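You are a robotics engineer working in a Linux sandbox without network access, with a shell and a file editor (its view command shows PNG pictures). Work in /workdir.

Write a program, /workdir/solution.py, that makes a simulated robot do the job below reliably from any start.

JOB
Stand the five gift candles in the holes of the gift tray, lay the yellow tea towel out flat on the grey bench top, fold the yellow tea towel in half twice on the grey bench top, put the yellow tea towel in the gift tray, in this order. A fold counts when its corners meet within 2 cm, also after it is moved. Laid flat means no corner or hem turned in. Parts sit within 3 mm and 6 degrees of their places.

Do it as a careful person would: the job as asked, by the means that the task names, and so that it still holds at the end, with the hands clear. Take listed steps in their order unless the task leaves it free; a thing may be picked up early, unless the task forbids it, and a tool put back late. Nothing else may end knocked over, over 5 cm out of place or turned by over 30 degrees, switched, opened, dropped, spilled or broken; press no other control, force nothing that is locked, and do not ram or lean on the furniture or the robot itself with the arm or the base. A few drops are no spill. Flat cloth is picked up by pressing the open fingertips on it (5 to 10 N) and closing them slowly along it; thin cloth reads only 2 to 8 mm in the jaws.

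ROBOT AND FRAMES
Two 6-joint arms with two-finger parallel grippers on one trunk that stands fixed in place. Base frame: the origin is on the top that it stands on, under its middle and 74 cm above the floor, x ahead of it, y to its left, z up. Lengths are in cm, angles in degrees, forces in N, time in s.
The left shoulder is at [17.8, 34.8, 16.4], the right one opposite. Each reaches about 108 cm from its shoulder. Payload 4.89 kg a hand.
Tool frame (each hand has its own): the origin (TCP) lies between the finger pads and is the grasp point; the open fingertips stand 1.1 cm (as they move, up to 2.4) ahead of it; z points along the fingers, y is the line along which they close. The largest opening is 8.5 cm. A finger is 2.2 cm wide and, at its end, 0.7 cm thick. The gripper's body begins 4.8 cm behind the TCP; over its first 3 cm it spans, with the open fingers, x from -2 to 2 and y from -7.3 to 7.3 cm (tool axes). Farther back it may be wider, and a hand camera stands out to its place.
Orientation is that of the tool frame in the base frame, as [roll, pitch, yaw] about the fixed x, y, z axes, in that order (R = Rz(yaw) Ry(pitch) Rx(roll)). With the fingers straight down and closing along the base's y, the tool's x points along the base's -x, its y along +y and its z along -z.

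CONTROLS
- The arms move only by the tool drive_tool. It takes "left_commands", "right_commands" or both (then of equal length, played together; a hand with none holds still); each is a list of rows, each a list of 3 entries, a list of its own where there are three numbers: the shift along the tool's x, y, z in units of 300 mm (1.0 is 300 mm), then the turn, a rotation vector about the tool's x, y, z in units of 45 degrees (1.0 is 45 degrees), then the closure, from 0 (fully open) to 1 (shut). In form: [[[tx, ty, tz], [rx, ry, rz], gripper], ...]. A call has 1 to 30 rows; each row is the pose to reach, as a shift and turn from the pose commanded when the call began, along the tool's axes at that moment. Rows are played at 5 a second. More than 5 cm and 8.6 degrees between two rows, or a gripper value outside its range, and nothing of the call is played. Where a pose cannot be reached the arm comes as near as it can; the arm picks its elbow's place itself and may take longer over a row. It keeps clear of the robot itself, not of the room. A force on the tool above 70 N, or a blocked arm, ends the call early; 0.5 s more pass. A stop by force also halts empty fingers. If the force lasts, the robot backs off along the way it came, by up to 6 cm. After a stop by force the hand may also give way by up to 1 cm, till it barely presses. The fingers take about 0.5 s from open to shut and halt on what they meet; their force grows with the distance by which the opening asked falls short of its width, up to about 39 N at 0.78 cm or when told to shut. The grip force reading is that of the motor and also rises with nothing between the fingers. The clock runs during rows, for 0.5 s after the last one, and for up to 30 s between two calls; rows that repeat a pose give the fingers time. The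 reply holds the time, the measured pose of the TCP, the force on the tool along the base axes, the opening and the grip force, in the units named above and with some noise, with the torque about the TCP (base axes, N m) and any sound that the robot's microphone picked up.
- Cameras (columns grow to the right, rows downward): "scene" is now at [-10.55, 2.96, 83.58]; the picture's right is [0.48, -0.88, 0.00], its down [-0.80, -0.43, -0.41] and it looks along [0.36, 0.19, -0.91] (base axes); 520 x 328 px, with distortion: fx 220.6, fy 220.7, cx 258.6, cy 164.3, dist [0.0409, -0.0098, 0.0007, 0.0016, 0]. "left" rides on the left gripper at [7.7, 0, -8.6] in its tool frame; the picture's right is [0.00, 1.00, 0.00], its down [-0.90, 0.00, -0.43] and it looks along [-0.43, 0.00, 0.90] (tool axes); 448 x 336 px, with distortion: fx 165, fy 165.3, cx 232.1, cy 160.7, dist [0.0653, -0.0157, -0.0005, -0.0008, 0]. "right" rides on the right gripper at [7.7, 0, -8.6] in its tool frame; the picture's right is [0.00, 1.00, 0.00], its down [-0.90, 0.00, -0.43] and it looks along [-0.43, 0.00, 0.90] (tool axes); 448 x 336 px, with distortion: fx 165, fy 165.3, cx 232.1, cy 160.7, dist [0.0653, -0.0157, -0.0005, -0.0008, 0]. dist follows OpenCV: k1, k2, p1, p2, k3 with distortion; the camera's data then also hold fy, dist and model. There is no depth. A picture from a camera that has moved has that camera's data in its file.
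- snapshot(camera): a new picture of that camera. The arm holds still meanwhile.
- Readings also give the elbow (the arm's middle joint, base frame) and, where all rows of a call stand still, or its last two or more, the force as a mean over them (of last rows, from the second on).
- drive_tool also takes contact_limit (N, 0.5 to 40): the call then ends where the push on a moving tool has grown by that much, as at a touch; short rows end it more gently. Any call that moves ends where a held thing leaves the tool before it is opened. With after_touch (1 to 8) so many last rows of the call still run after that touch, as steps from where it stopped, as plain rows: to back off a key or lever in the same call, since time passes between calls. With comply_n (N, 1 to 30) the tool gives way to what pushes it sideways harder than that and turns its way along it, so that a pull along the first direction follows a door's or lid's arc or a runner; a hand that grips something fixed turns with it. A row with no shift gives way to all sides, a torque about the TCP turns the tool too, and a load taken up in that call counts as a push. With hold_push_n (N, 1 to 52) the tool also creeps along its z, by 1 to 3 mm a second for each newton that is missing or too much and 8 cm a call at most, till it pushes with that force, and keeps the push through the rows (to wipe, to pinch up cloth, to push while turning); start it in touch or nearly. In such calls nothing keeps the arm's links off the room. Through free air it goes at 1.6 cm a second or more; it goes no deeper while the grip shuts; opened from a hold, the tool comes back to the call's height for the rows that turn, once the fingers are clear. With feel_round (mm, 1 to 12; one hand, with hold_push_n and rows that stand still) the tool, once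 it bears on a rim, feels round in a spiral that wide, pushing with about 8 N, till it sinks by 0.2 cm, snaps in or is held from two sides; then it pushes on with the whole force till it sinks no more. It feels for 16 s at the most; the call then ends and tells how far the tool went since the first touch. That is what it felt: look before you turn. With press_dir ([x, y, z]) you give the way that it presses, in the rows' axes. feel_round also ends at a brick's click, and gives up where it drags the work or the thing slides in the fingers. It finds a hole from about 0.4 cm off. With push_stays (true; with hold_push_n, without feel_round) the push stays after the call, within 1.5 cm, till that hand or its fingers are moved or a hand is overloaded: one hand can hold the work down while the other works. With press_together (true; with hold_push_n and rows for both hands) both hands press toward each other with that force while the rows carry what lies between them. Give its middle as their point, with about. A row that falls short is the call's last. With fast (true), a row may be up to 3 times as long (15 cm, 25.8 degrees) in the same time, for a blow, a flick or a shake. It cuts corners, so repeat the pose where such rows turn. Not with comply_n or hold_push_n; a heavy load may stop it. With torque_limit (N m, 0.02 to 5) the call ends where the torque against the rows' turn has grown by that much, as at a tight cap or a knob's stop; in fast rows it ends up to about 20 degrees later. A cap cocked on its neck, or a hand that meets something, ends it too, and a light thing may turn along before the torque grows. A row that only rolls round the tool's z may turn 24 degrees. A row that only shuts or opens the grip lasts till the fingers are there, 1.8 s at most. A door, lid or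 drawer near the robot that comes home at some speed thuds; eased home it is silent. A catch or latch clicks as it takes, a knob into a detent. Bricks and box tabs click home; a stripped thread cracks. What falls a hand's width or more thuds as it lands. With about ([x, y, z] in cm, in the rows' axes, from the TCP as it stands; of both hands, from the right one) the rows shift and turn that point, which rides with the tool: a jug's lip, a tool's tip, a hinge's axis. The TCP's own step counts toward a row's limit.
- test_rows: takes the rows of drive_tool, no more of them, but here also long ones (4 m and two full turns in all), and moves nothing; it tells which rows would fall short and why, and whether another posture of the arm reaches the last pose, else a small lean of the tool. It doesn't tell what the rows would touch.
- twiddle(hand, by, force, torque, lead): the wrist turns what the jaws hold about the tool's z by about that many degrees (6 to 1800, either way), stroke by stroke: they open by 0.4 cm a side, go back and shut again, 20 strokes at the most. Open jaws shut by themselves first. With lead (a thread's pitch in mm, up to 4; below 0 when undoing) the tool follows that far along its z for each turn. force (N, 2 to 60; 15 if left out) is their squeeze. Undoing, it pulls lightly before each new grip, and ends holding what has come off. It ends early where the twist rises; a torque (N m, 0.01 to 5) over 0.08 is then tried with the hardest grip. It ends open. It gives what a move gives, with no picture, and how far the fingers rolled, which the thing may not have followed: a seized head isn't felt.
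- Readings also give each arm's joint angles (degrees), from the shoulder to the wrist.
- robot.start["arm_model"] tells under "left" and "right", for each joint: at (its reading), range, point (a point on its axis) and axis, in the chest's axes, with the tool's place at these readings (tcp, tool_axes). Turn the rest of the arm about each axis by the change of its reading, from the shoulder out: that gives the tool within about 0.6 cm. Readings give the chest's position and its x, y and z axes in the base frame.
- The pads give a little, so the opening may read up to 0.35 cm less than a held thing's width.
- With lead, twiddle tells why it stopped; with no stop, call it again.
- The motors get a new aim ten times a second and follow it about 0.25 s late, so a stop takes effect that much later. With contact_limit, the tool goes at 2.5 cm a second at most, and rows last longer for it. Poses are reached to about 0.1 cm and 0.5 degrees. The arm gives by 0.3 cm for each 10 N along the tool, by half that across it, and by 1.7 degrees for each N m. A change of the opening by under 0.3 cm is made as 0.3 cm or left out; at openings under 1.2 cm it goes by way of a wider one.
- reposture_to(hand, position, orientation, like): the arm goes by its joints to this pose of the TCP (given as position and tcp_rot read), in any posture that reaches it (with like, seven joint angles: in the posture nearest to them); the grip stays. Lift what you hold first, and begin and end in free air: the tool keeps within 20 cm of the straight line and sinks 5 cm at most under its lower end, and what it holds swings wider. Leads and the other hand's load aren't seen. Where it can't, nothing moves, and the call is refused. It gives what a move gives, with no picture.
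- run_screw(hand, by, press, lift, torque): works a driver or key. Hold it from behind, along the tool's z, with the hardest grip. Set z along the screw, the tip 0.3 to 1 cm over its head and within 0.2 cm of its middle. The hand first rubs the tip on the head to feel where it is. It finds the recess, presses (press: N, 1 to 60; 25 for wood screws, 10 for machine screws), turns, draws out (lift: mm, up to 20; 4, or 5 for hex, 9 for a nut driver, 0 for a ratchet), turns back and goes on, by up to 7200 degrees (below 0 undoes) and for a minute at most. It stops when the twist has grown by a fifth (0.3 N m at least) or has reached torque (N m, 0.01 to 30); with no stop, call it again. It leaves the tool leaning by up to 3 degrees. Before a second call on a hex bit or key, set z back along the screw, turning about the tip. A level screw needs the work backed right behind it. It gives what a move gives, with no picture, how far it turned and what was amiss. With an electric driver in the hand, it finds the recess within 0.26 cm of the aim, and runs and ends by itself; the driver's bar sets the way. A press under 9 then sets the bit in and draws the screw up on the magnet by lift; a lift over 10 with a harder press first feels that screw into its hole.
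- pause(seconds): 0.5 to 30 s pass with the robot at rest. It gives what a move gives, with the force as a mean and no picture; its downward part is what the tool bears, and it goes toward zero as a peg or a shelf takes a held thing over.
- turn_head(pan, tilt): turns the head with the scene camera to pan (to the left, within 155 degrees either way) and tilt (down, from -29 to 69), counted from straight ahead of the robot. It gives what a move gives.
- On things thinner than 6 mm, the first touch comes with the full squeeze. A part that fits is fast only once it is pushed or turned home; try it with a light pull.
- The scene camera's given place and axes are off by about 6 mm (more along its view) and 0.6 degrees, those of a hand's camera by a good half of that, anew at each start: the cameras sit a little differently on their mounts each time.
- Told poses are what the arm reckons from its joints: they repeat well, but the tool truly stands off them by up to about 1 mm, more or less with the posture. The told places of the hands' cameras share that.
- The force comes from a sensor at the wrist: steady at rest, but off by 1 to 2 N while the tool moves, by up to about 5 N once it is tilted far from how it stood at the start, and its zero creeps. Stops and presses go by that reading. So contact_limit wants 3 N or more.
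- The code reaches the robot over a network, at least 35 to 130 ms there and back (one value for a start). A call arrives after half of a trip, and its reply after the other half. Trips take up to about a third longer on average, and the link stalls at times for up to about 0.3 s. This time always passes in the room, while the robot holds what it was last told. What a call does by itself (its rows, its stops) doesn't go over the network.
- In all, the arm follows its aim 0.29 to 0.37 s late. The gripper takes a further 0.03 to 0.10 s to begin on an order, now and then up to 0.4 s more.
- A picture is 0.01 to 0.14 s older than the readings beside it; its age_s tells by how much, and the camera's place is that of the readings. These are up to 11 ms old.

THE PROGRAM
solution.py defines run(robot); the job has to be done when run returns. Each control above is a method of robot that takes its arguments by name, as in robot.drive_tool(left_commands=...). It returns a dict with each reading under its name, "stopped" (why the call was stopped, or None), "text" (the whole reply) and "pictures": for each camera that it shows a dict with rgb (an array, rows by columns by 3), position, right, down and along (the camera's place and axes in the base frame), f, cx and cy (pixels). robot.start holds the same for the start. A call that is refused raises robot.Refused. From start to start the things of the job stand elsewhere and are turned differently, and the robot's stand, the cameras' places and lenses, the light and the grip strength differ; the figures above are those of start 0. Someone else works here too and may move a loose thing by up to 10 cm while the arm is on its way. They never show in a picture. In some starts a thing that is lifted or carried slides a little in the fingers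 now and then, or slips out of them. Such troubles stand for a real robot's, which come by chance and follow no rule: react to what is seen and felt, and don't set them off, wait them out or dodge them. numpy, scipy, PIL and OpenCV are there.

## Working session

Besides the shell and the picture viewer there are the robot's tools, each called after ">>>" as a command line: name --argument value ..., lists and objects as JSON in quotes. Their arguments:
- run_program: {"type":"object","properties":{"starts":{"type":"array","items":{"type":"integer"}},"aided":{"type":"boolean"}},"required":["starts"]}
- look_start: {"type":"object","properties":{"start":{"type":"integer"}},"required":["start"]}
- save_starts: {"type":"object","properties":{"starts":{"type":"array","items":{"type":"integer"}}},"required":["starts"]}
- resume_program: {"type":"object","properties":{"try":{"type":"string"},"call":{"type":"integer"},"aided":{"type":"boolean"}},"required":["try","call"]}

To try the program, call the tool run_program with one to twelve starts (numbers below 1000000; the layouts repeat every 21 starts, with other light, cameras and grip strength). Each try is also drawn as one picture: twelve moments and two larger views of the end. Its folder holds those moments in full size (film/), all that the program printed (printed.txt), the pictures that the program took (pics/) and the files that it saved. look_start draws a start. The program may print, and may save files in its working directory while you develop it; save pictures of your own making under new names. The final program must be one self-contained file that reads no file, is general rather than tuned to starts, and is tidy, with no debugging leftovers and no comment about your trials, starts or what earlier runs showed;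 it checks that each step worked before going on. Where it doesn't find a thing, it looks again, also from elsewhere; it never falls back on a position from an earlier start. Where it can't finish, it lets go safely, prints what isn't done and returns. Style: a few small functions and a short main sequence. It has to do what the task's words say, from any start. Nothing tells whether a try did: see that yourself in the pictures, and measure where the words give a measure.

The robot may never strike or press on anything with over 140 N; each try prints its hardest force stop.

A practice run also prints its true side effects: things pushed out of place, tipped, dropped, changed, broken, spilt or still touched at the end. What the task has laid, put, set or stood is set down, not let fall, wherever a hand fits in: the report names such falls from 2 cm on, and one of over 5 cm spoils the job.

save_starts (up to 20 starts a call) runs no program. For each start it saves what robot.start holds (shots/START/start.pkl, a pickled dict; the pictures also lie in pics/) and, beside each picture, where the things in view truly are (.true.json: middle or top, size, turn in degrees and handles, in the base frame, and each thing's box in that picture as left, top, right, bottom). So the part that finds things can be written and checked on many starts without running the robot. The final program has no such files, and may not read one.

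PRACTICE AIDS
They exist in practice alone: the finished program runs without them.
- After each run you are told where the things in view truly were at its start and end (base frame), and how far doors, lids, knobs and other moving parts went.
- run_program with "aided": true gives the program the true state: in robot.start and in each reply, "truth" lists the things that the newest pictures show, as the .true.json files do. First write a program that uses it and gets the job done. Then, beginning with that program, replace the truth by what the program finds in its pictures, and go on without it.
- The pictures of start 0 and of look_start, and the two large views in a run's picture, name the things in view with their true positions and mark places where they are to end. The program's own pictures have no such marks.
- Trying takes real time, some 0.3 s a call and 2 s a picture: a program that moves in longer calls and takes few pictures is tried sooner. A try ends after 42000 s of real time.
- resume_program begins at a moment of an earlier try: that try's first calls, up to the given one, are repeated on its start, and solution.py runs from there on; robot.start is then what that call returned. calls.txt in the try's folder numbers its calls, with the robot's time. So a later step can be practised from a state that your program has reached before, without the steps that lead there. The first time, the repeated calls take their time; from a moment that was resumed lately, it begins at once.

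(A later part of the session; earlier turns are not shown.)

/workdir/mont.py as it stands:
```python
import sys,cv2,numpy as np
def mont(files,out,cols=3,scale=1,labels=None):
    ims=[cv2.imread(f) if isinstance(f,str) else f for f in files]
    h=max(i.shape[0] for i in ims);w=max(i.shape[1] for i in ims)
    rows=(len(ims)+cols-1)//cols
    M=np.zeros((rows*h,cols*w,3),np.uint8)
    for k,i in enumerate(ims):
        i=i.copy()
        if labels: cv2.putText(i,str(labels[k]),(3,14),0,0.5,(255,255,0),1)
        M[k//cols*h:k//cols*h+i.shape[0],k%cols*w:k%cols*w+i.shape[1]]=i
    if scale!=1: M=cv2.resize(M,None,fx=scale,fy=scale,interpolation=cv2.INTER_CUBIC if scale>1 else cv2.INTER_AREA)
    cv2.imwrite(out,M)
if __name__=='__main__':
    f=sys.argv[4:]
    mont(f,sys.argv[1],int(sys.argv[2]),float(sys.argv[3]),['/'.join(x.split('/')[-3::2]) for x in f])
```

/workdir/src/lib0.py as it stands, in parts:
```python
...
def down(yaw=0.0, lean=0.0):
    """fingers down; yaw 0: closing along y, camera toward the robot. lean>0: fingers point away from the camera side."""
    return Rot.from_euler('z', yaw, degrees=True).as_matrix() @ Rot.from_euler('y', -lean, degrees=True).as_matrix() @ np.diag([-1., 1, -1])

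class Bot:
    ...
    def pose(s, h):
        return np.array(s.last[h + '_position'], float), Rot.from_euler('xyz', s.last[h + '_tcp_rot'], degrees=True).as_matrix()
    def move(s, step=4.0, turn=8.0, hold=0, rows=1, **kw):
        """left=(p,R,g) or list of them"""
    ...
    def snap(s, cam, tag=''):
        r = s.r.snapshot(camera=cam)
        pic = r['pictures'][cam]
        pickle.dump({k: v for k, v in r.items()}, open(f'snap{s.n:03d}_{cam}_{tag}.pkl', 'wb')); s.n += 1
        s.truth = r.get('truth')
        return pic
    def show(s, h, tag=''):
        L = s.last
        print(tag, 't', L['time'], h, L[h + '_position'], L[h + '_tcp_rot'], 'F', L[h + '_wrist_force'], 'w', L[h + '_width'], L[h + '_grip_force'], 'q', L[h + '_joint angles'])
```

```bash
cd /workdir; cat > src/kin.py <<'E'
import numpy as np
def arm_points(hand, p, R):
    """Elbow, wrist points and joint angles of the elbow-up posture, or None."""
    m = np.array([1., -1, 1]) if hand == 'left' else np.ones(3)
    base = np.array([6., -42, 16.4]); up = np.array([0., 0, 1])
    z, x = R[:, 2] * m, R[:, 0] * m
    c = np.asarray(p) * m - 24.2 * z - base
    r = np.hypot(c[0], c[1])
    if r < 14: return None
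    q1 = np.arctan2(c[1], c[0]) - np.arcsin(13.4 / r)
    u = np.array([np.cos(q1), np.sin(q1), 0]); v = np.array([-u[1], u[0], 0])
    w = np.cross(z, v); s = np.linalg.norm(w)
    if s < 1e-3: return None
    w /= s
    w1 = c - 10 * w - 12.7 * v
    a, h = w1 @ u, w1[2]; d = np.hypot(a, h)
    if not 4 < d < 81.6: return None
    q4 = np.arccos((d * d - 42.5 ** 2 - 39.2 ** 2) / (2 * 42.5 * 39.2))
    q2 = np.arctan2(a, h) - np.arccos((42.5 ** 2 + d * d - 39.2 ** 2) / (2 * 42.5 * d))
    q5 = q2 + q4 + np.arctan2(w[2], w @ u)
    q6 = np.arccos(z @ v)
    q7 = np.arctan2(np.cross(-w, x) @ z, -w @ x)
    elbow = base + 0.7 * v + 42.5 * (np.sin(q2) * u + np.cos(q2) * up)
    return np.degrees([q1, q2, q4, q5, q6, q7]), elbow * m, (base + w1) * m
if __name__ == '__main__':
    from scipy.spatial.transform import Rotation as Rot
    for h,p,e,q in [('left',[34.92, 46.01, 28.02],[179.7, -25.0, -180.0],[-25.6, -15.4, 0.0, 110.6, 72.6, 100.8, -23.5]),('right',[34.94, -20.06, 30.01],[-179.9, -24.8, -180.0],[12.0, -7.3, 0.0, 100.9, 69.3, 85.1, 10.8]),('left',[27.27, 39.55, 16.51],[-179.4, -7.8, 179.9],[-27.8, -40.9, 0.0, 140.9, 92.8, 93.1, -27.7])]:
        print(arm_points(h,p,Rot.from_euler('xyz',e,degrees=True).as_matrix()),q)
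E
python3 src/kin.py
cat > src/e2.py <<'E'
def towel(b, cam='scene', tag=''):
    b.snap(cam, tag)
    t=[t for t in b.truth if t['name']=='yellow tea towel']
    print(tag, t, 'real', round(time.time()-T0))
    return t[0] if t else None
T0=time.time()
def run(robot):
    b = Bot(robot)
    robot.turn_head(pan=0,tilt=50)
    b.move(left=([50, 35, 30], down(0), 0), right=([49,-19.5,15], down(0), 0.5))
    t=towel(b,'right')
    b.move(right=([49,-19.3,4], None, None)); b.show('right')
    b.move(right=([49,-19.3,0], None, None), contact_limit=4, step=0.4); print(b.last['text'])
    b.snap('right')
    b.move(right=(None, None, 1), rows=10, hold=2, hold_push_n=7); print(b.last['text'])
    b.snap('right')
    b.move(right=([48,-19.3,12], None, None)); b.show('right'); towel(b,'right')
    b.move(right=([42,-19.3,40], None, None)); b.show('right'); towel(b)
    b.move(right=([45,-19.3,62], down(0,40), None)); b.show('right'); towel(b)
    b.last=robot.pause(seconds=2); b.show('right'); towel(b)
    b.move(left=([50, 15, 35], down(-90,60), 0)); b.show('left'); towel(b,'left')
    b.move(right=[([45,-19.3,55], down(0,20), None),([40,-19.3,35], down(0,0), None),([28,-15,15], down(0,-20), None),([15,-12,4], down(0,-30), None)], step=3); b.show('right'); towel(b)
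    b.move(right=(None,None,0.3),hold=2)
    b.move(right=[([22,-12,15],None,None),([42,-17,25],down(0,-25),0)]); towel(b,'right')
E
cat src/lib0.py src/e2.py > solution.py
```

```text
(array([-25.580047  , -15.3866812 , 110.60731381,  72.53048312,
       100.78912325, -23.4756883 ]), array([-3.86906971, 36.49969129, 57.37667711]), array([31.34198709, 53.3549286 , 53.8098221 ])) [-25.6, -15.4, 0.0, 110.6, 72.6, 100.8, -23.5]
(array([ 11.96580369,  -7.34774454, 100.93226274,  69.24140378,
        85.10922152,  10.88832349]), array([  0.53760074, -42.442114  ,  58.55099915]), array([ 38.81082192, -34.33076165,  56.10018215])) [12.0, -7.3, 0.0, 100.9, 69.3, 85.1, 10.8]
(array([-27.79985783, -40.91960515, 140.87845569,  92.77702871,
        93.10964873, -27.66375856]), array([-18.29806379,  28.39782722,  48.51424905]), array([15.85507092, 46.40462411, 41.73496772])) [-27.8, -40.9, 0.0, 140.9, 92.8, 93.1, -27.7]
```

>>> run_program --starts '[9]' --aided true

```text
start 9: the program ran to its end; ended at 41 s after 23 calls; force stops 0; side effects: none; picture: runs/005_start9/film.png
truly, at the start (base frame, cm): gift tray middle [33.4, 17.9, 1.5], turned 13.0 degrees; gift candle middle [38.5, 52.5, 1.9], turned 4.0 degrees; gift candle middle [41.4, 38.8, 3.1], turned 169.0 degrees; gift candle middle [28.2, 37.3, 1.9], turned -177.0 degrees; gift candle middle [30.1, 46.8, 3.5], turned 93.0 degrees; gift candle middle [22.8, 53.2, 1.9], turned -8.0 degrees; yellow tea towel middle [33.7, -16.8, 2.0], its own corners [[23.5, -23.9, 0.1], [28.8, -15.7, 0.1], [29.3, -8.9, 0.8], [51.0, -20.7, 0.1]], 23% lying open; grey bench top top [15.7, -10.4, 0.0], turned -90.0 degrees; gift tray top [30.6, 17.2, 0.5], turned 13.0 degrees; green t-shirt middle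 [15.7, 69.3, 3.6], its own corners (two of the hem, then the upper outer ends) [[23.6, 69.0, 0.3], [16.1, 67.1, 0.2], [13.8, 79.3, 0.1], [21.6, 62.2, 0.3]], the middle of its top edge [6.3, 74.6, 0.2], 18% lying open; candle board middle [35.5, 44.2, 0.5], turned 90.0 degrees; tealight pack middle [49.2, -46.8, 1.0], turned 93.0 degrees; birthday candle pack middle [41.4, -46.8, 0.9], turned 93.0 degrees
truly, at the end (base frame, cm): gift tray middle [33.4, 17.9, 1.5], turned 13.0 degrees; gift candle middle [38.5, 52.5, 1.9], turned 4.0 degrees; gift candle middle [41.4, 38.8, 3.1], turned 169.0 degrees; gift candle middle [28.2, 37.3, 1.9], turned -177.0 degrees; gift candle middle [30.1, 46.8, 3.5], turned 93.0 degrees; yellow tea towel middle [31.4, -19.1, 1.3], its own corners [[42.3, -14.7, 0.1], [35.2, -17.2, 0.1], [39.6, -21.1, 1.2], [15.4, -13.2, 3.2]], 29% lying open; grey bench top top [15.7, -10.4, 0.0], turned -90.0 degrees; gift tray top [30.6, 17.2, 0.5], turned 13.0 degrees; birthday candle pack middle [41.4, -46.8, 0.9], turned 93.0 degrees; tealight pack middle [49.2, -46.8, 1.0], turned 93.0 degrees; matchbox middle [33.8, -46.8, 0.8], turned 93.0 degrees
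truly, parts that move: green mailer right inner wall turns from 90 (shut) to 0 (open) degrees: 0 at the start, 0 to 0 on the way, 0 at the end
, 'lies_open': 0.23}] real 61
 t 21.6 right [41.98, -19.25, 40.07] [179.8, 0.0, -180.0] F [-0.2, -0.2, -0.6] w 0.27 14.6 q [13.8, -11.4, 0.0, 92.3, 81.0, 89.8, 13.8]
 [{'name': 'yellow tea towel', 'centre': [35.5, -18.5, 12.5], 'corners': [[44.4, -23.6, 6.5], [39.7, -10.2, 11.8], [26.4, -14.0, 2.3], [25.0, -26.5, 1.7]], 'top_z': 39.2, 'own_corners': [[23.5, -23.8, 0.1], [28.9, -15.6, 0.1], [44.4, -23.6, 6.5], [43.8, -19.3, 37.6]], 'lies_open': 0.19}] real 73
 t 23.5 right [45.09, -19.24, 61.95] [179.9, 39.8, -179.9] F [1.9, -0.6, -0.9] w 0.27 14.8 q [19.8, -17.9, 0.0, 81.3, 101.6, 102.4, 15.3]
 [{'name': 'yellow tea towel', 'centre': [45.9, -19.7, 31.6], 'corners': [[59.1, -20.9, 32.0], [47.0, -10.9, 18.7], [38.3, -21.0, 5.7], [44.9, -29.5, 12.5]], 'top_z': 62.2, 'own_corners': [[52.5, -15.8, 15.2], [38.8, -18.1, 4.4], [59.1, -20.9, 32.0], [48.1, -19.3, 61.3]], 'lies_open': 0.13}] real 82
 t 26.1 right [45.09, -19.23, 61.96] [-180.0, 39.8, -179.9] F [2.0, -0.5, -1.1] w 0.27 14.3 q [19.8, -17.9, 0.0, 81.3, 101.6, 102.4, 15.4]
 [{'name': 'yellow tea towel', 'centre': [44.9, -19.6, 31.5], 'corners': [[54.9, -16.8, 25.7], [43.3, -11.8, 10.9], [38.5, -27.4, 11.6], [50.3, -29.6, 31.8]], 'top_z': 62.2, 'own_corners': [[51.3, -19.8, 14.8], [39.4, -14.9, 4.4], [50.3, -29.6, 31.8], [48.1, -19.3, 61.3]], 'lies_open': 0.13}] real 92
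 t 30.6 left [50.05, 14.95, 35.01] [179.7, 59.7, 89.9] F [-1.0, 0.9, 2.7] w 8.52 0.1 q [-9.6, -7.5, 0.0, 110.3, 87.1, 31.6, -108.3]
 [{'name': 'yellow tea towel', 'centre': [45.1, -19.4, 31.5], 'corners': [[53.0, -27.7, 31.5], [51.6, -12.2, 21.3], [39.1, -15.2, 4.4], [40.3, -28.6, 12.3]], 'top_z': 62.2, 'own_corners': [[51.0, -18.4, 14.8], [39.1, -15.2, 4.4], [53.0, -27.7, 31.5], [48.1, -19.3, 61.3]], 'lies_open': 0.13}] real 110
 t 36.1 right [15.18, -12.19, 3.83] [-179.8, -29.9, 179.8] F [-0.5, -1.0, 2.9] w 0.27 14.9 q [33.1, -0.6, 0.0, 139.9, 113.6, 74.3, 29.6]
 [{'name': 'yellow tea towel', 'centre': [31.3, -19.0, 1.3], 'corners': [[47.6, -26.7, 0.5], [39.7, -8.8, 0.1], [12.2, -12.1, 2.6], [26.3, -26.0, 1.4]], 'top_z': 4.9, 'own_corners': [[42.3, -14.7, 0.1], [35.2, -17.2, 0.1], [39.6, -21.0, 1.3], [15.6, -12.2, 0.8]], 'lies_open': 0.29}] real 138
 [{'name': 'yellow tea towel', 'centre': [31.4, -19.1, 1.3], 'corners': [[47.6, -26.7, 0.5], [39.7, -8.8, 0.1], [11.8, -12.3, 1.7], [26.3, -26.1, 1.4]], 'top_z': 4.8, 'own_corners': [[42.3, -14.7, 0.1], [35.2, -17.2, 0.1], [39.6, -21.1, 1.2], [15.4, -13.2, 3.2]], 'lies_open': 0.29}] real 151
```

```bash
cd /workdir; grep -v '^left\|^chest\|^head' runs/005_start9/printed.txt | head -40 | cut -c1-330; ls runs/005_start9/pics/*.png; python3 mont.py v/a.png 3 1.0 $(ls runs/005_start9/pics/*.png | tail -n +4)
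```

```text
 [{'name': 'yellow tea towel', 'centre': [33.7, -16.8, 2.0], 'corners': [[51.0, -20.7, 0.1], [40.6, -6.7, 0.9], [28.1, -5.8, 0.8], [24.8, -27.0, 0.5]], 'top_z': 6.2, 'own_corners': [[23.5, -23.9, 0.1], [28.8, -15.7, 0.1], [29.3, -8.9, 0.8], [51.0, -20.7, 0.1]], 'lies_open': 0.23}] real 4
 t 6.0 right [49.0, -19.26, 4.03] [-179.7, -0.2, 180.0] F [-0.3, -0.4, 0.6] w 4.29 0.0 q [12.0, 14.7, 0.0, 123.5, 138.0, 90.2, 12.0]
stopped: stopped in row 7 (right hand): the force on the tool changed by as much as was asked; the commanded pose now lies on the row's line, as far along as the tool got
time: 8.0
right_position: [49.01, -19.28, 2.36]
right_tcp_rot: [-179.8, -0.1, 180.0]
right_wrist_force: [-0.4, -1.3, 1.7]
right_torque: [0.2, -0.03, -0.01]
right_width: 4.29
right_grip_force: 0.3
right_joint angles: [11.9, 16.7, 0.0, 124.3, 140.9, 90.1, 11.9]
right_elbow: [17.8, -38.8, 57.1]
right joints allow a turn about the tool's z of: [160.0, -180.0]
stopped in row 7 (right hand): the force on the tool changed by as much as was asked; the commanded pose now lies on the row's line, as far along as the tool got
time: 17.9
right_position: [49.07, -19.24, 2.55]
right_tcp_rot: [179.7, -0.1, -180.0]
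right_wrist_force: [-0.8, -1.6, 6.7]
right_mean force: [-0.25, -0.85, 7.08]
right_torque: [0.12, 0.09, 0.0]
right_width: 0.27
right_grip_force: 14.3
right_joint angles: [11.8, 16.5, 0.0, 124.4, 140.8, 89.7, 11.7]
right_elbow: [17.69, -38.91, 57.21]
right joints allow a turn about the tool's z of: [160.0, -180.0]
 t 19.3 right [47.89, -19.24, 11.74] [179.8, 0.0, -180.0] F [0.1, -1.1, -0.3] w 0.27 14.2 q [12.1, 5.1, 0.0, 120.5, 125.6, 89.8, 12.0]
 [{'name': 'yellow tea towel', 'centre': [34.0, -16.5, 2.5], 'corners': [[49.7, -19.3, 9.3], [35.2, -2.1, 1.6], [30.7, -1.4, 4.1], [25.4, -27.3, 2.1]], 'top_z': 10.8, 'own_corners': [[23.5, -23.9, 0.1], [28.8, -15.7, 0.1], [30.7, -1.4, 4.1], [49.7, -19.3, 9.3]], 'lies_open': 0.23}] real 61
 t 21.6 right [41.98, -19.25, 40.07] [179.8, 0.0, -180.0] F [-0.2, -0.2, -0.6] w 0.27 14.6 q [13.8, -11.4, 0.0, 92.3, 81.0, 89.8, 13.8]
 [{'name': 'yellow tea towel', 'centre': [35.5, -18.5, 12.5], 'corners': [[44.4, -23.6, 6.5], [39.7, -10.2, 11.8], [26.4, -14.0, 2.3], [25.0, -26.5, 1.7]], 'top_z': 39.2, 'own_corners': [[23.5, -23.8, 0.1], [28.9, -15.6, 0.1], [44.4, -23.6, 6.5], [43.8, -19.3, 37.6]], 'lies_open': 0.19}] real 73
 t 23.5 right [45.09, -19.24, 61.95] [179.9, 39.8, -179.9] F [1.9, -0.6, -0.9] w 0.27 14.8 q [19.8, -17.9, 0.0, 81.3, 101.6, 102.4, 15.3]
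 [{'name': 'yellow tea towel', 'centre': [45.9, -19.7, 31.6], 'corners': [[59.1, -20.9, 32.0], [47.0, -10.9, 18.7], [38.3, -21.0, 5.7], [44.9, -29.5, 12.5]], 'top_z': 62.2, 'own_corners': [[52.5, -15.8, 15.2], [38.8, -18.1, 4.4], [59.1, -20.9, 32.0], [48.1, -19.3, 61.3]], 'lies_open': 0.13}] real 82
 t 26.1 right [45.09, -19.23, 61.96] [-180.0, 39.8, -179.9] F [2.0, -0.5, -1.1] w 0.27 14.3 q [19.8, -17.9, 0.0, 81.3, 101.6, 102.4, 15.4]
 [{'name': 'yellow tea towel', 'centre': [44.9, -19.6, 31.5], 'corners': [[54.9, -16.8, 25.7], [43.3, -11.8, 10.9], [38.5, -27.4, 11.6], [50.3, -29.6, 31.8]], 'top_z': 62.2, 'own_corners': [[51.3, -19.8, 14.8], [39.4, -14.9, 4.4], [50.3, -29.6, 31.8], [48.1, -19.3, 61.3]], 'lies_open': 0.13}] real 92
 t 30.6 left [50.05, 14.95, 35.01] [179.7, 59.7, 89.9] F [-1.0, 0.9, 2.7] w 8.52 0.1 q [-9.6, -7.5, 0.0, 110.3, 87.1, 31.6, -108.3]
 [{'name': 'yellow tea towel', 'centre': [45.1, -19.4, 31.5], 'corners': [[53.0, -27.7, 31.5], [51.6, -12.2, 21.3], [39.1, -15.2, 4.4], [40.3, -28.6, 12.3]], 'top_z': 62.2, 'own_corners': [[51.0, -18.4, 14.8], [39.1, -15.2, 4.4], [53.0, -27.7, 31.5], [48.1, -19.3, 61.3]], 'lies_open': 0.13}] real 110
 t 36.1 right [15.18, -12.19, 3.83] [-179.8, -29.9, 179.8] F [-0.5, -1.0, 2.9] w 0.27 14.9 q [33.1, -0.6, 0.0, 139.9, 113.6, 74.3, 29.6]
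 [{'name': 'yellow tea towel', 'centre': [31.3, -19.0, 1.3], 'corners': [[47.6, -26.7, 0.5], [39.7, -8.8, 0.1], [12.2, -12.1, 2.6], [26.3, -26.0, 1.4]], 'top_z': 4.9, 'own_corners': [[42.3, -14.7, 0.1], [35.2, -17.2, 0.1], [39.6, -21.0, 1.3], [15.6, -12.2, 0.8]], 'lies_open': 0.29}] real 138
 [{'name': 'yellow tea towel', 'centre': [31.4, -19.1, 1.3], 'corners': [[47.6, -26.7, 0.5], [39.7, -8.8, 0.1], [11.8, -12.3, 1.7], [26.3, -26.1, 1.4]], 'top_z': 4.8, 'own_corners': [[42.3, -14.7, 0.1], [35.2, -17.2, 0.1], [39.6, -21.1, 1.2], [15.4, -13.2, 3.2]], 'lies_open': 0.29}] real 151
runs/005_start9/pics/000_left.png
runs/005_start9/pics/000_right.png
runs/005_start9/pics/000_scene.png
runs/005_start9/pics/003_right.png
runs/005_start9/pics/007_right.png
runs/005_start9/pics/010_right.png
runs/005_start9/pics/012_right.png
runs/005_start9/pics/014_scene.png
runs/005_start9/pics/016_scene.png
runs/005_start9/pics/018_scene.png
runs/005_start9/pics/020_left.png
runs/005_start9/pics/023_scene.png
runs/005_start9/pics/026_right.png
```

View /workdir/v/a.png

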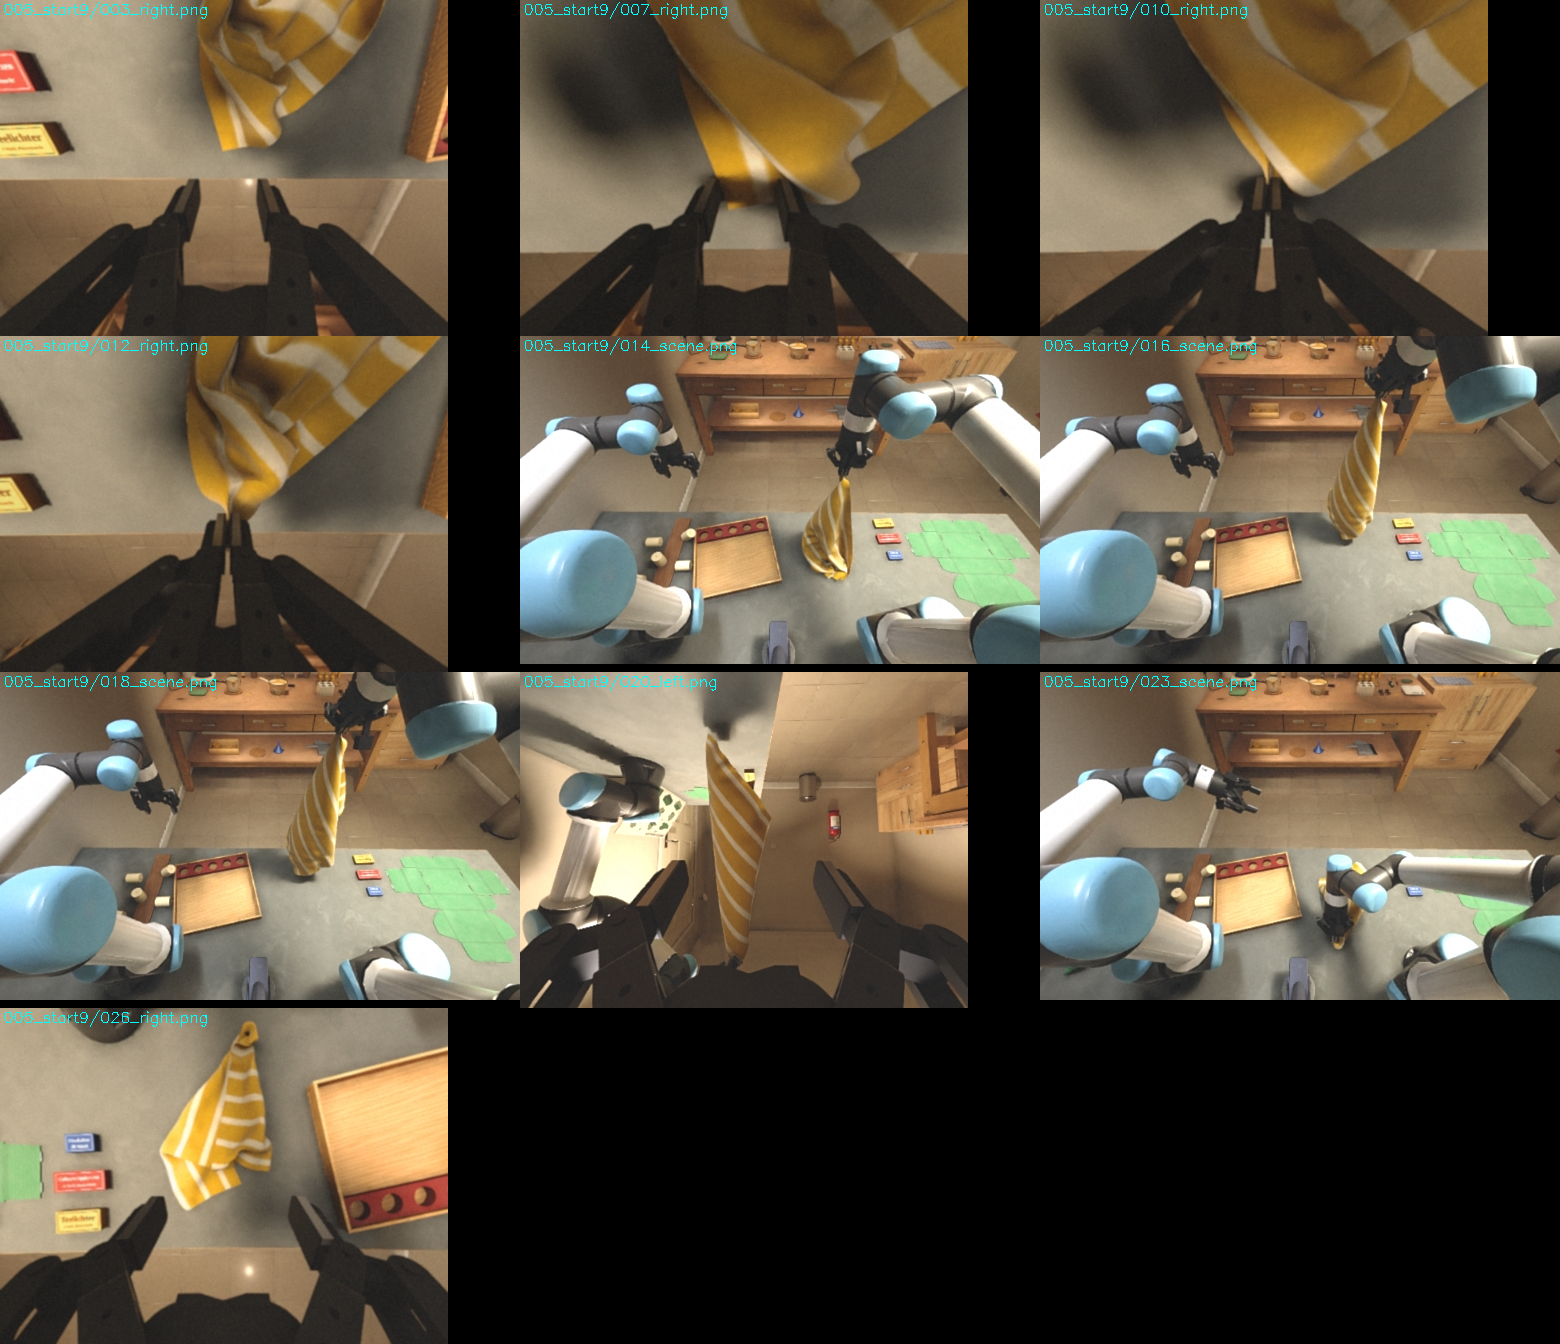

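```bash
cd /workdir; cat >> src/lib0.py <<'E'

def tool(az=0.0, lean=0.0, yaw=0.0):
    """Fingers down with given yaw, then leant so that the wrist moves toward azimuth az."""
    a = np.radians(az)
    return Rot.from_rotvec(np.radians(lean) * np.array([-np.sin(a), np.cos(a), 0])).as_matrix() @ down(yaw)
def rows_for(b, h, poses):
    p0, R0 = b.pose(h)
    return [[(R0.T @ (np.array(p) - p0) / 30).tolist(), (Rot.from_matrix(R0.T @ R).as_rotvec(degrees=True) / 45).tolist(), g] for p, R, g in poses]
E
cat > src/e3.py <<'E'
def run(robot):
    b = Bot(robot)
    b.move(left=([30, 2, 25], down(0,-25), 0.), right=([45,-40,25], down(0), 0.))
    b.snap('left')
    b.move(left=([26, -10, 15], down(0,-35), 0.)); b.snap('left')
    b.move(left=([35, 10, 15], down(0), 0.6), right=([35,-25,15], down(0), 0.6))
    first=True
    for h,pts in (('right',[(7.5,-32),(7.5,-28),(10,-32),(14,-32),(20,-32)]),('left',[(7.5,-3),(7.5,2)])):
        for x,y in pts:
            for az in (0,30,60,90):
                line=''
                for yaw in (-90,-45,0,45,90,135,179):
                    line+=f' |{yaw}: '
                    for lean in (0,15,30,45,60):
                        if lean==0 and az: line+=' '; continue
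                        R=tool(az,lean,yaw)
                        if arm_points(h,[x,y,2.5],R) is None: line+='-'; continue
                        r=robot.test_rows(**{h+'_commands':rows_for(b,h,[([32,y,12],R,.6),([28,y,3],R,.6),([x,y,2.5],R,.6)])})
                        if first: print(r); first=False
                        t=r['text']
                        line+= 'x' if 'short' in t else 'O'
                        open('log.txt','a').write(f'{h} {x} {y} {az} {yaw} {lean} {t!r}\n')
                print(h,x,y,'az',az,line)
E
sed '/__main__/,$d' src/kin.py > src/kin0.py; cat src/lib0.py src/kin0.py src/e3.py > solution.py
```

```text
(no output)
```

>>> run_program --starts '[9]' --aided true

```text
start 9: the program ran to its end; ended at 51 s after 810 calls; force stops 0; side effects: none; picture: runs/006_start9/film.png
truly, at the start (base frame, cm): gift tray middle [33.4, 17.9, 1.5], turned 13.0 degrees; gift candle middle [38.5, 52.5, 1.9], turned 4.0 degrees; gift candle middle [41.4, 38.8, 3.1], turned 169.0 degrees; gift candle middle [28.2, 37.3, 1.9], turned -177.0 degrees; gift candle middle [30.1, 46.8, 3.5], turned 93.0 degrees; gift candle middle [22.8, 53.2, 1.9], turned -8.0 degrees; yellow tea towel middle [33.7, -16.8, 2.0], its own corners [[23.5, -23.9, 0.1], [28.8, -15.7, 0.1], [29.3, -8.9, 0.8], [51.0, -20.7, 0.1]], 23% lying open; grey bench top top [15.7, -10.4, 0.0], turned -90.0 degrees; gift tray top [30.6, 17.2, 0.5], turned 13.0 degrees; green t-shirt middle [15.7, 69.3, 3.6], its own corners (two of the hem, then the upper outer ends) [[23.6, 69.0, 0.3], [16.1, 67.1, 0.2], [13.8, 79.3, 0.1], [21.6, 62.2, 0.3]], the middle of its top edge [6.3, 74.6, 0.2], 18% lying open; candle board middle [35.5, 44.2, 0.5],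 turned 90.0 degrees; tealight pack middle [49.2, -46.8, 1.0], turned 93.0 degrees; birthday candle pack middle [41.4, -46.8, 0.9], turned 93.0 degrees
truly, at the end (base frame, cm): gift tray middle [33.4, 17.9, 1.5], turned 13.0 degrees; gift candle middle [38.5, 52.5, 1.9], turned 4.0 degrees; gift candle middle [41.4, 38.8, 3.1], turned 169.0 degrees; gift candle middle [28.2, 37.3, 1.9], turned -177.0 degrees; gift candle middle [30.1, 46.8, 3.5], turned 93.0 degrees; gift candle middle [22.8, 53.2, 1.9], turned -8.0 degrees; yellow tea towel middle [33.7, -16.8, 2.0], its own corners [[23.5, -23.9, 0.1], [28.8, -15.7, 0.1], [29.3, -8.9, 0.8], [51.0, -20.7, 0.1]], 23% lying open; grey bench top top [15.7, -10.4, 0.0], turned -90.0 degrees; gift tray top [30.6, 17.2, 0.5], turned 13.0 degrees; matchbox middle [33.8, -46.8, 0.8], turned 93.0 degrees; birthday candle pack middle [41.4, -46.8, 0.9], turned 93.0 degrees; tealight pack middle [49.2, -46.8, 1.0], turned 93.0 degrees; green mailer right inner wall middle [39.5, -58.6, 0.2], turned to 0.0 degrees (shut 90.0, open 0.0); candle board middle [35.5, 44.2, 0.5], turned 90.0 degrees; green mailer right wall top middle [39.5, -62.1, 0.2], turned to 0.0 degrees (shut 90.0, open 0.0); green mailer right outer wall middle [39.5, -65.7, 0.2], turned to -0.0 degrees (shut 90.0, open 0.0)
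truly, parts that move: green mailer right inner wall turns from 90 (shut) to 0 (open) degrees: 0 at the start, 0 to 0 on the way, 0 at the end; green mailer right wall top turns from 90 (shut) to 0 (open) degrees: 0 at the start, 0 to 0 on the way, 0 at the end; green mailer right outer wall turns from 90 (shut) to 0 (open) degrees: -0 at the start, -0 to -0 on the way, -0 at the end; green mailer right front ear turns from 90 (shut) to 0 (open) degrees: -0 at the start, -0 to -0 on the way, -0 at the end; green mailer right back ear turns from 90 (shut) to 0 (open) degrees: 0 at the start, 0 to 0 on the way, 0 at the end; green mailer right lid wing turns from 90 (shut) to 0 (open) degrees: 0 at the start, 0 to 0 on the way, 0 at the end
 |179:  xxxx
right 7.5 -32 az 90  |-90:  xxxx |-45:  xxxx |0:  xxxx |45:  xxxx |90:  xxxx |135:  xxxx |179:  xxxx
right 7.5 -28 az 0  |-90: xxxxx |-45: xxxxx |0: xxxxx |45: xxxxx |90: xxxxx |135: xxxxx |179: xxxxx
right 7.5 -28 az 30  |-90:  xxOO |-45:  xxOO |0:  xxxO |45:  xxxO |90:  xxOO |135:  xxOO |179:  xxOO
right 7.5 -28 az 60  |-90:  xOOO |-45:  xOOO |0:  xxOO |45:  xxOO |90:  xOOO |135:  xOOO |179:  xOOO
right 7.5 -28 az 90  |-90:  xOOO |-45:  xOOO |0:  xOOO |45:  xxOO |90:  xOOO |135:  xOOO |179:  xOOO
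right 10 -32 az 0  |-90: -xxxx |-45: -xxxx |0: -xxxx |45: -xxxx |90: -xxxx |135: -xxxx |179: -xxxx
right 10 -32 az 30  |-90:  xxxx |-45:  xxxx |0:  xxxx |45:  xxxx |90:  xxxx |135:  xxxx |179:  xxxx
right 10 -32 az 60  |-90:  xxxx |-45:  xxxx |0:  xxxx |45:  xxxx |90:  xxxx |135:  xxxx |179:  xxxx
right 10 -32 az 90  |-90:  xxxx |-45:  xxxx |0:  xxxx |45:  xxxx |90:  xxxx |135:  xxxx |179:  xxxx
right 14 -32 az 0  |-90: -xxxx |-45: -xxxx |0: -xxxO |45: -xxOO |90: -xxxx |135: -xxxx |179: -xxxx
right 14 -32 az 30  |-90:  xxOx |-45:  xxxx |0:  xxOx |45:  xOOO |90:  xxOx |135:  xxxx |179:  xOxx
right 14 -32 az 60  |-90:  xOOx |-45:  xxxx |0:  xxxx |45:  xOOO |90:  xOOx |135:  xxxx |179:  xOxx
right 14 -32 az 90  |-90:  xxOO |-45:  xxxx |0:  xxOx |45:  xxOO |90:  xxOO |135:  xxxx |179:  xxxx
right 20 -32 az 0  |-90: xxOOO |-45: xxOOO |0: xxOOO |45: xxOOO |90: xxOOO |135: xxOOO |179: xxxxx
right 20 -32 az 30  |-90:  xOOO |-45:  xOOO |0:  xOOO |45:  xOOO |90:  xOOO |135:  xOOO |179:  xOOO
right 20 -32 az 60  |-90:  xOOO |-45:  xOOO |0:  xOOO |45:  xOOO |90:  xOOO |135:  xOOO |179:  xOOO
right 20 -32 az 90  |-90:  xOOO |-45:  xOOO |0:  xOOO |45:  xOOO |90:  xOOO |135:  xOOO |179:  xOOO
left 7.5 -3 az 0  |-90: xxxxx |-45: OOOOO |0: xOOOO |45: xxxxx |90: xxxxx |135: xxxOO |179: xxxxx
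left 7.5 -3 az 30  |-90:  xxxx |-45:  OOOO |0:  xOOO |45:  xxxx |90:  xxxx |135:  xxOO |179:  xxxx
left 7.5 -3 az 60  |-90:  xxxx |-45:  OOOO |0:  xOOO |45:  xxxx |90:  xxxx |135:  xxxx |179:  xxxx
left 7.5 -3 az 90  |-90:  xxxx |-45:  OOxx |0:  xxxx |45:  xxxx |90:  xxxx |135:  xxxx |179:  xxxx
left 7.5 2 az 0  |-90: xxxxx |-45: xxxxx |0: xOOOO |45: OOOOO |90: xxxxx |135: xxxxx |179: xxxxx
left 7.5 2 az 30  |-90:  xxxx |-45:  xxxx |0:  OOOO |45:  OOOx |90:  xxxx |135:  xxxx |179:  xxxx
left 7.5 2 az 60  |-90:  xxxx |-45:  xxxx |0:  OOxx |45:  OOxx |90:  xxxx |135:  xxxx |179:  xxxx
left 7.5 2 az 90  |-90:  xxxx |-45:  xxxx |0:  OOxx |45:  xOxx |90:  xxxx |135:  xxxx |179:  xxxx
```

```bash
cd /workdir; head -1 runs/006_start9/printed.txt | cut -c1-600; grep -E '^right (10 -32 60 (45|-90|0) (30|45)|7.5 -32 60 45 45|20 -32 0 0 (0|15)) ' runs/006_start9/log.txt | cut -c1-330
cat > src/cam.py <<'E'
import cv2, json, numpy as np
def load(path):
    d=json.load(open(path[:-4]+'.json')); d={k:(np.array(v,float) if isinstance(v,list) else v) for k,v in d.items()}
    d['rgb']=cv2.imread(path)[:,:,::-1].copy(); return d
def project(pic, pts):
    d = np.asarray(pts, float) - pic['position']
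    z = np.maximum(d @ pic['along'], 1e-3); x, y = d @ pic['right'] / z, d @ pic['down'] / z
    k1, k2, p1, p2 = pic['dist'][:4]; r2 = np.minimum(x * x + y * y, 4); g = 1 + k1 * r2 + k2 * r2 * r2
    return np.stack([pic['f'] * (x * g + 2 * p1 * x * y + p2 * (r2 + 2 * x * x)) + pic['cx'], pic['fy'] * (y * g + p1 * (r2 + 2 * y * y) + 2 * p2 * x * y) + pic['cy']], -1)
def topview(pic, x0, x1, y0, y1, s=10, z=0, grid=True):
    X, Y = np.meshgrid(x1 - np.arange(int((x1 - x0) * s)) / s, y1 - np.arange(int((y1 - y0) * s)) / s, indexing='ij')
    uv = project(pic, np.stack([X, Y, 0 * X + z], -1)).astype(np.float32)
    im = cv2.remap(np.ascontiguousarray(pic['rgb'][:, :, ::-1]), uv[..., 0], uv[..., 1], cv2.INTER_LINEAR)
    if grid:
        for x in range(int(np.ceil(x0/10)*10), int(x1)+1, 10):
            for y in range(int(np.ceil(y0/10)*10), int(y1)+1, 10):
                c=(int((y1-y)*s),int((x1-x)*s)); cv2.drawMarker(im,c,(255,255,0),0,6); cv2.putText(im,f'{x},{y}',(c[0]+2,c[1]-3),0,0.3,(255,255,0))
    return im
E
python3 - <<'E'
import sys; sys.path[:0]=['src','.']
from cam import *; from mont import mont
import glob
f=sorted(glob.glob('runs/006_start9/pics/*left.png'))[1:]
mont([topview(load(p),-20,60,-55,25,7) for p in f+['runs/004_start9/pics/003_right.png']],'v/a.png',3)
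E
```

```text
{'stopped': None, 'text': "right hand would fall short: row 3 (row 3: the arm would meet the robot's body; short by 10.4 cm and 0.0 degrees; no clear posture reaches the last pose from here)", 'right hand would fall short': "row 3 (row 3: the arm would meet the robot's body; short by 10.4 cm and 0.0 degrees; no clear posture reaches the last pose from here)", 'truth': [{'name': 'gift tray', 'centre': [33.4, 17.9, 1.5], 'size': [30.0, 32.0, 3.0], 'yaw': 13.0, 'tilt': 0, 'foot_top_z': [0.0, 3.0]}, {'name': 'gift candle', 'centre': [41.4, 38.8, 3.1], 'size': [3.8, 3.8, 5.2], 'yaw': 169.0, 'tilt':
right 7.5 -32 60 45 45 "right hand would fall short: row 3 (row 3: the arm would meet the robot's body; short by 4.7 cm and 0.0 degrees; no clear posture reaches the last pose from here)"
right 10 -32 60 -90 30 "right hand would fall short: row 3 (row 3: the arm would meet the robot's body; short by 3.7 cm and 0.0 degrees; no clear posture reaches the last pose from here)"
right 10 -32 60 -90 45 "right hand would fall short: row 3 (row 3: the arm would meet the robot's body; short by 4.2 cm and 0.0 degrees; no clear posture reaches the last pose from here)"
right 10 -32 60 0 30 "right hand would fall short: row 3 (row 3: the arm would meet the robot's body; short by 6.5 cm and 0.0 degrees; no clear posture reaches the last pose from here)"
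right 10 -32 60 0 45 "right hand would fall short: row 3 (row 3: the arm would meet the robot's body; short by 4.6 cm and 0.0 degrees; no clear posture reaches the last pose from here)"
right 10 -32 60 45 30 "right hand would fall short: row 3 (row 3: the arm would meet the robot's body; short by 3.2 cm and 0.0 degrees; no clear posture reaches the last pose from here)"
right 10 -32 60 45 45 "right hand would fall short: row 3 (row 3: the arm would meet the robot's body; short by 2.3 cm and 0.0 degrees; no clear posture reaches the last pose from here)"
right 20 -32 0 0 0 "right hand would fall short: row 2, 3 (row 2: the arm would meet the robot's body; short by 0.6 cm and 0.0 degrees; no clear posture reaches the last pose from here; it does with the tool turned by [-30.0, 0.0, 0.0] degrees about the base axes)"
right 20 -32 0 0 15 "right hand would fall short: row 3 (row 3: the arm would meet the robot's body; short by 3.1 cm and 0.0 degrees; no clear posture reaches the last pose from here; it does with the tool turned by [-14.0, 0.0, 4.0] degrees about the base axes)"
```

View /workdir/v/a.png

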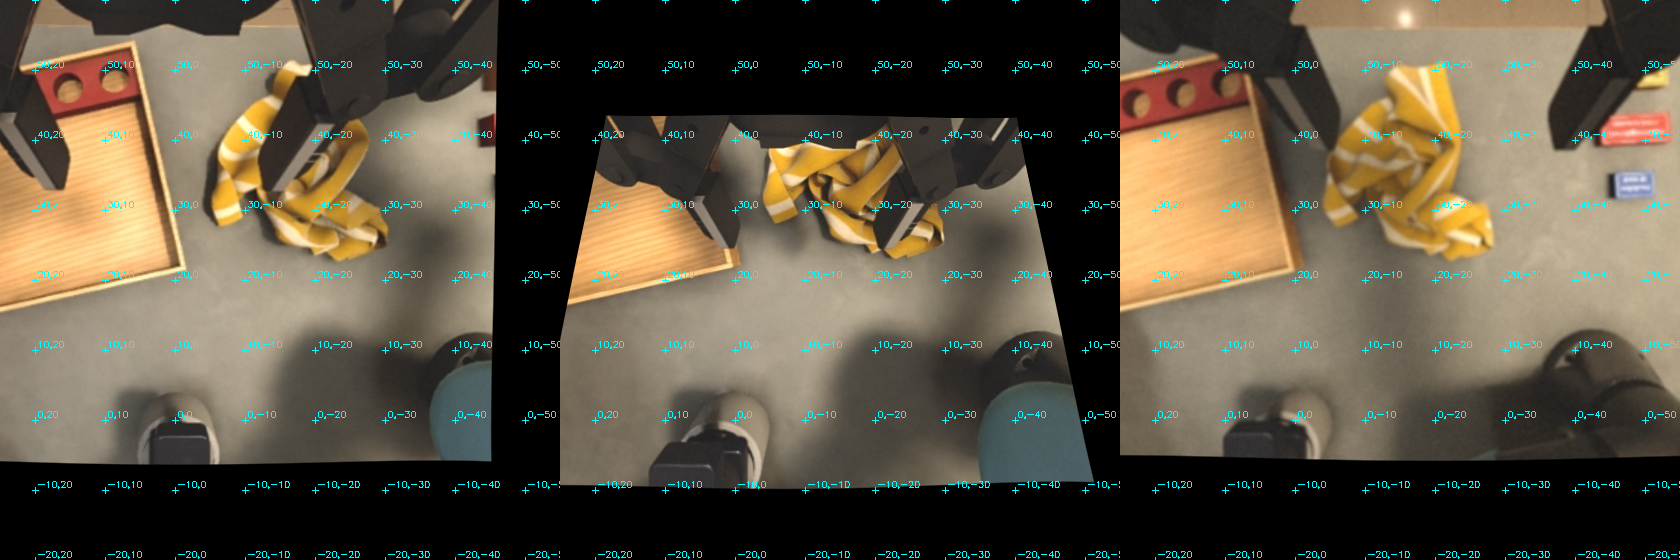

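```bash
cd /workdir; cat > src/e4.py <<'E'
T0=time.time()
def towel(b, cam='scene', tag=''):
    b.snap(cam, tag)
    t=[t for t in b.truth if t['name']=='yellow tea towel']
    if t: print(tag, 't',b.last['time'], t[0]['centre'], t[0]['own_corners'], t[0]['lies_open'], t[0]['top_z'], 'real', round(time.time()-T0))
    return t[0] if t else None
def unit(a): return np.array([np.cos(np.radians(a)), np.sin(np.radians(a)), 0])
def azim(v): return np.degrees(np.arctan2(v[1], v[0]))
def wrap(a, m=360): return (a + m/2) % m - m/2
def view(c, az, dist=30, lean=65):
    R=tool(az,lean,az-180)
    return (c+dist*unit(az)-R@[7.7,0,-8.6], R, 0)
def run(robot):
    b = Bot(robot)
    robot.turn_head(pan=-15,tilt=50)
    b.move(left=([45, 25, 30], down(0), 0), right=([42,-14,20], down(0,-25), 0))
    t=towel(b,'right','heap'); c=np.array(t['centre']); oc=np.array(t['own_corners'])
    i=int(np.argmax(oc[:,0])); d=unit(azim(c-oc[i])); p=oc[i]+2.5*d
    R=down(wrap(azim(d),180))
    b.move(right=[([p[0],p[1],10],R,0.5),([p[0],p[1],3.2],R,0.5)]); b.snap('right','pre')
    b.move(right=([p[0],p[1],1.5], R, None), contact_limit=5, step=0.4); b.show('right')
    q=b.pose('right')[0]
    b.move(right=(q+[0,0,-0.1], R, 1), rows=7, hold=1); b.show('right','pinched')
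    b.move(right=[([p[0]-3,p[1],25],R,1),([38,-18,50],down(0),1),([38,-18,64],down(0),1)], step=3); b.show('right')
    c=np.array([38,-18,30.])
    for az in (135,105,75,45,20):
        b.move(left=view(c,az)); b.show('left'); t=towel(b,'left',f'az{az}')
    b.snap('right','top'); b.snap('scene','hang')
    j=[1,0,3,2][i]
    turn=wrap(90-azim(np.array(t['own_corners'][j])-c)); print('turn',turn)
    turn=np.clip(turn,-150,150)
    b.move(left=view(c,45),right=(None,down(turn),1),turn=5); b.last=robot.pause(seconds=3)
    for az in (45,135,90):
        b.move(left=view(c,az)); t=towel(b,'left',f'az{az}')
    B=np.array(t['own_corners'][j]); az=azim(B-c); R=tool(az,75,az-180)
    g=B+[0,0,0.8]+0.3*R[:,2]
    b.move(left=(g-7*R[:,2],R,0.3)); towel(b,'left','pre')
    b.move(left=(g,R,0.3),step=1.5); towel(b,'left','at')
    b.move(left=(g,R,1),hold=1); b.show('left'); towel(b,'left','shut')
    b.move(left=[([40,-5,45],down(-90),1),([42,-3.5,55],down(-90),1)],right=[([40,-26,58],down(turn),1),([42,-32.5,55],down(turn),1)],step=1.5); b.show('left'); b.show('right'); towel(b,'scene','spread')
    b.move(left=[([66,-3.5,55],down(-90),1),([66,-3.5,12],down(-90),1)],right=[([66,-32.5,55],down(turn),1),([66,-32.5,12],down(turn),1)],step=3); towel(b,'scene','out')
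    b.move(left=[([52,-3.5,5],down(-90),1),([30,-3.5,3.2],down(-90),1),([19,-3.5,3.2],down(-90),1)],right=[([52,-32.5,5],down(turn),1),([30,-32.5,3.5],tool(50,25,turn),1),([19,-32.5,3.5],tool(50,30,turn),1)],step=2.5); b.show('left'); b.show('right');towel(b,'scene','laid')
    b.snap('left');b.snap('right')
    b.move(left=(None,None,0.65),right=(None,None,0.65))
    b.move(left=[([17,-1,10],None,None),([35,20,25],None,None)],right=[([19,-32.5,12],None,None),([42,-18,30],down(0,-25),0)]); towel(b,'right','free')
E
cat src/lib0.py src/kin0.py src/e4.py > solution.py
```

```text
(no output)
```

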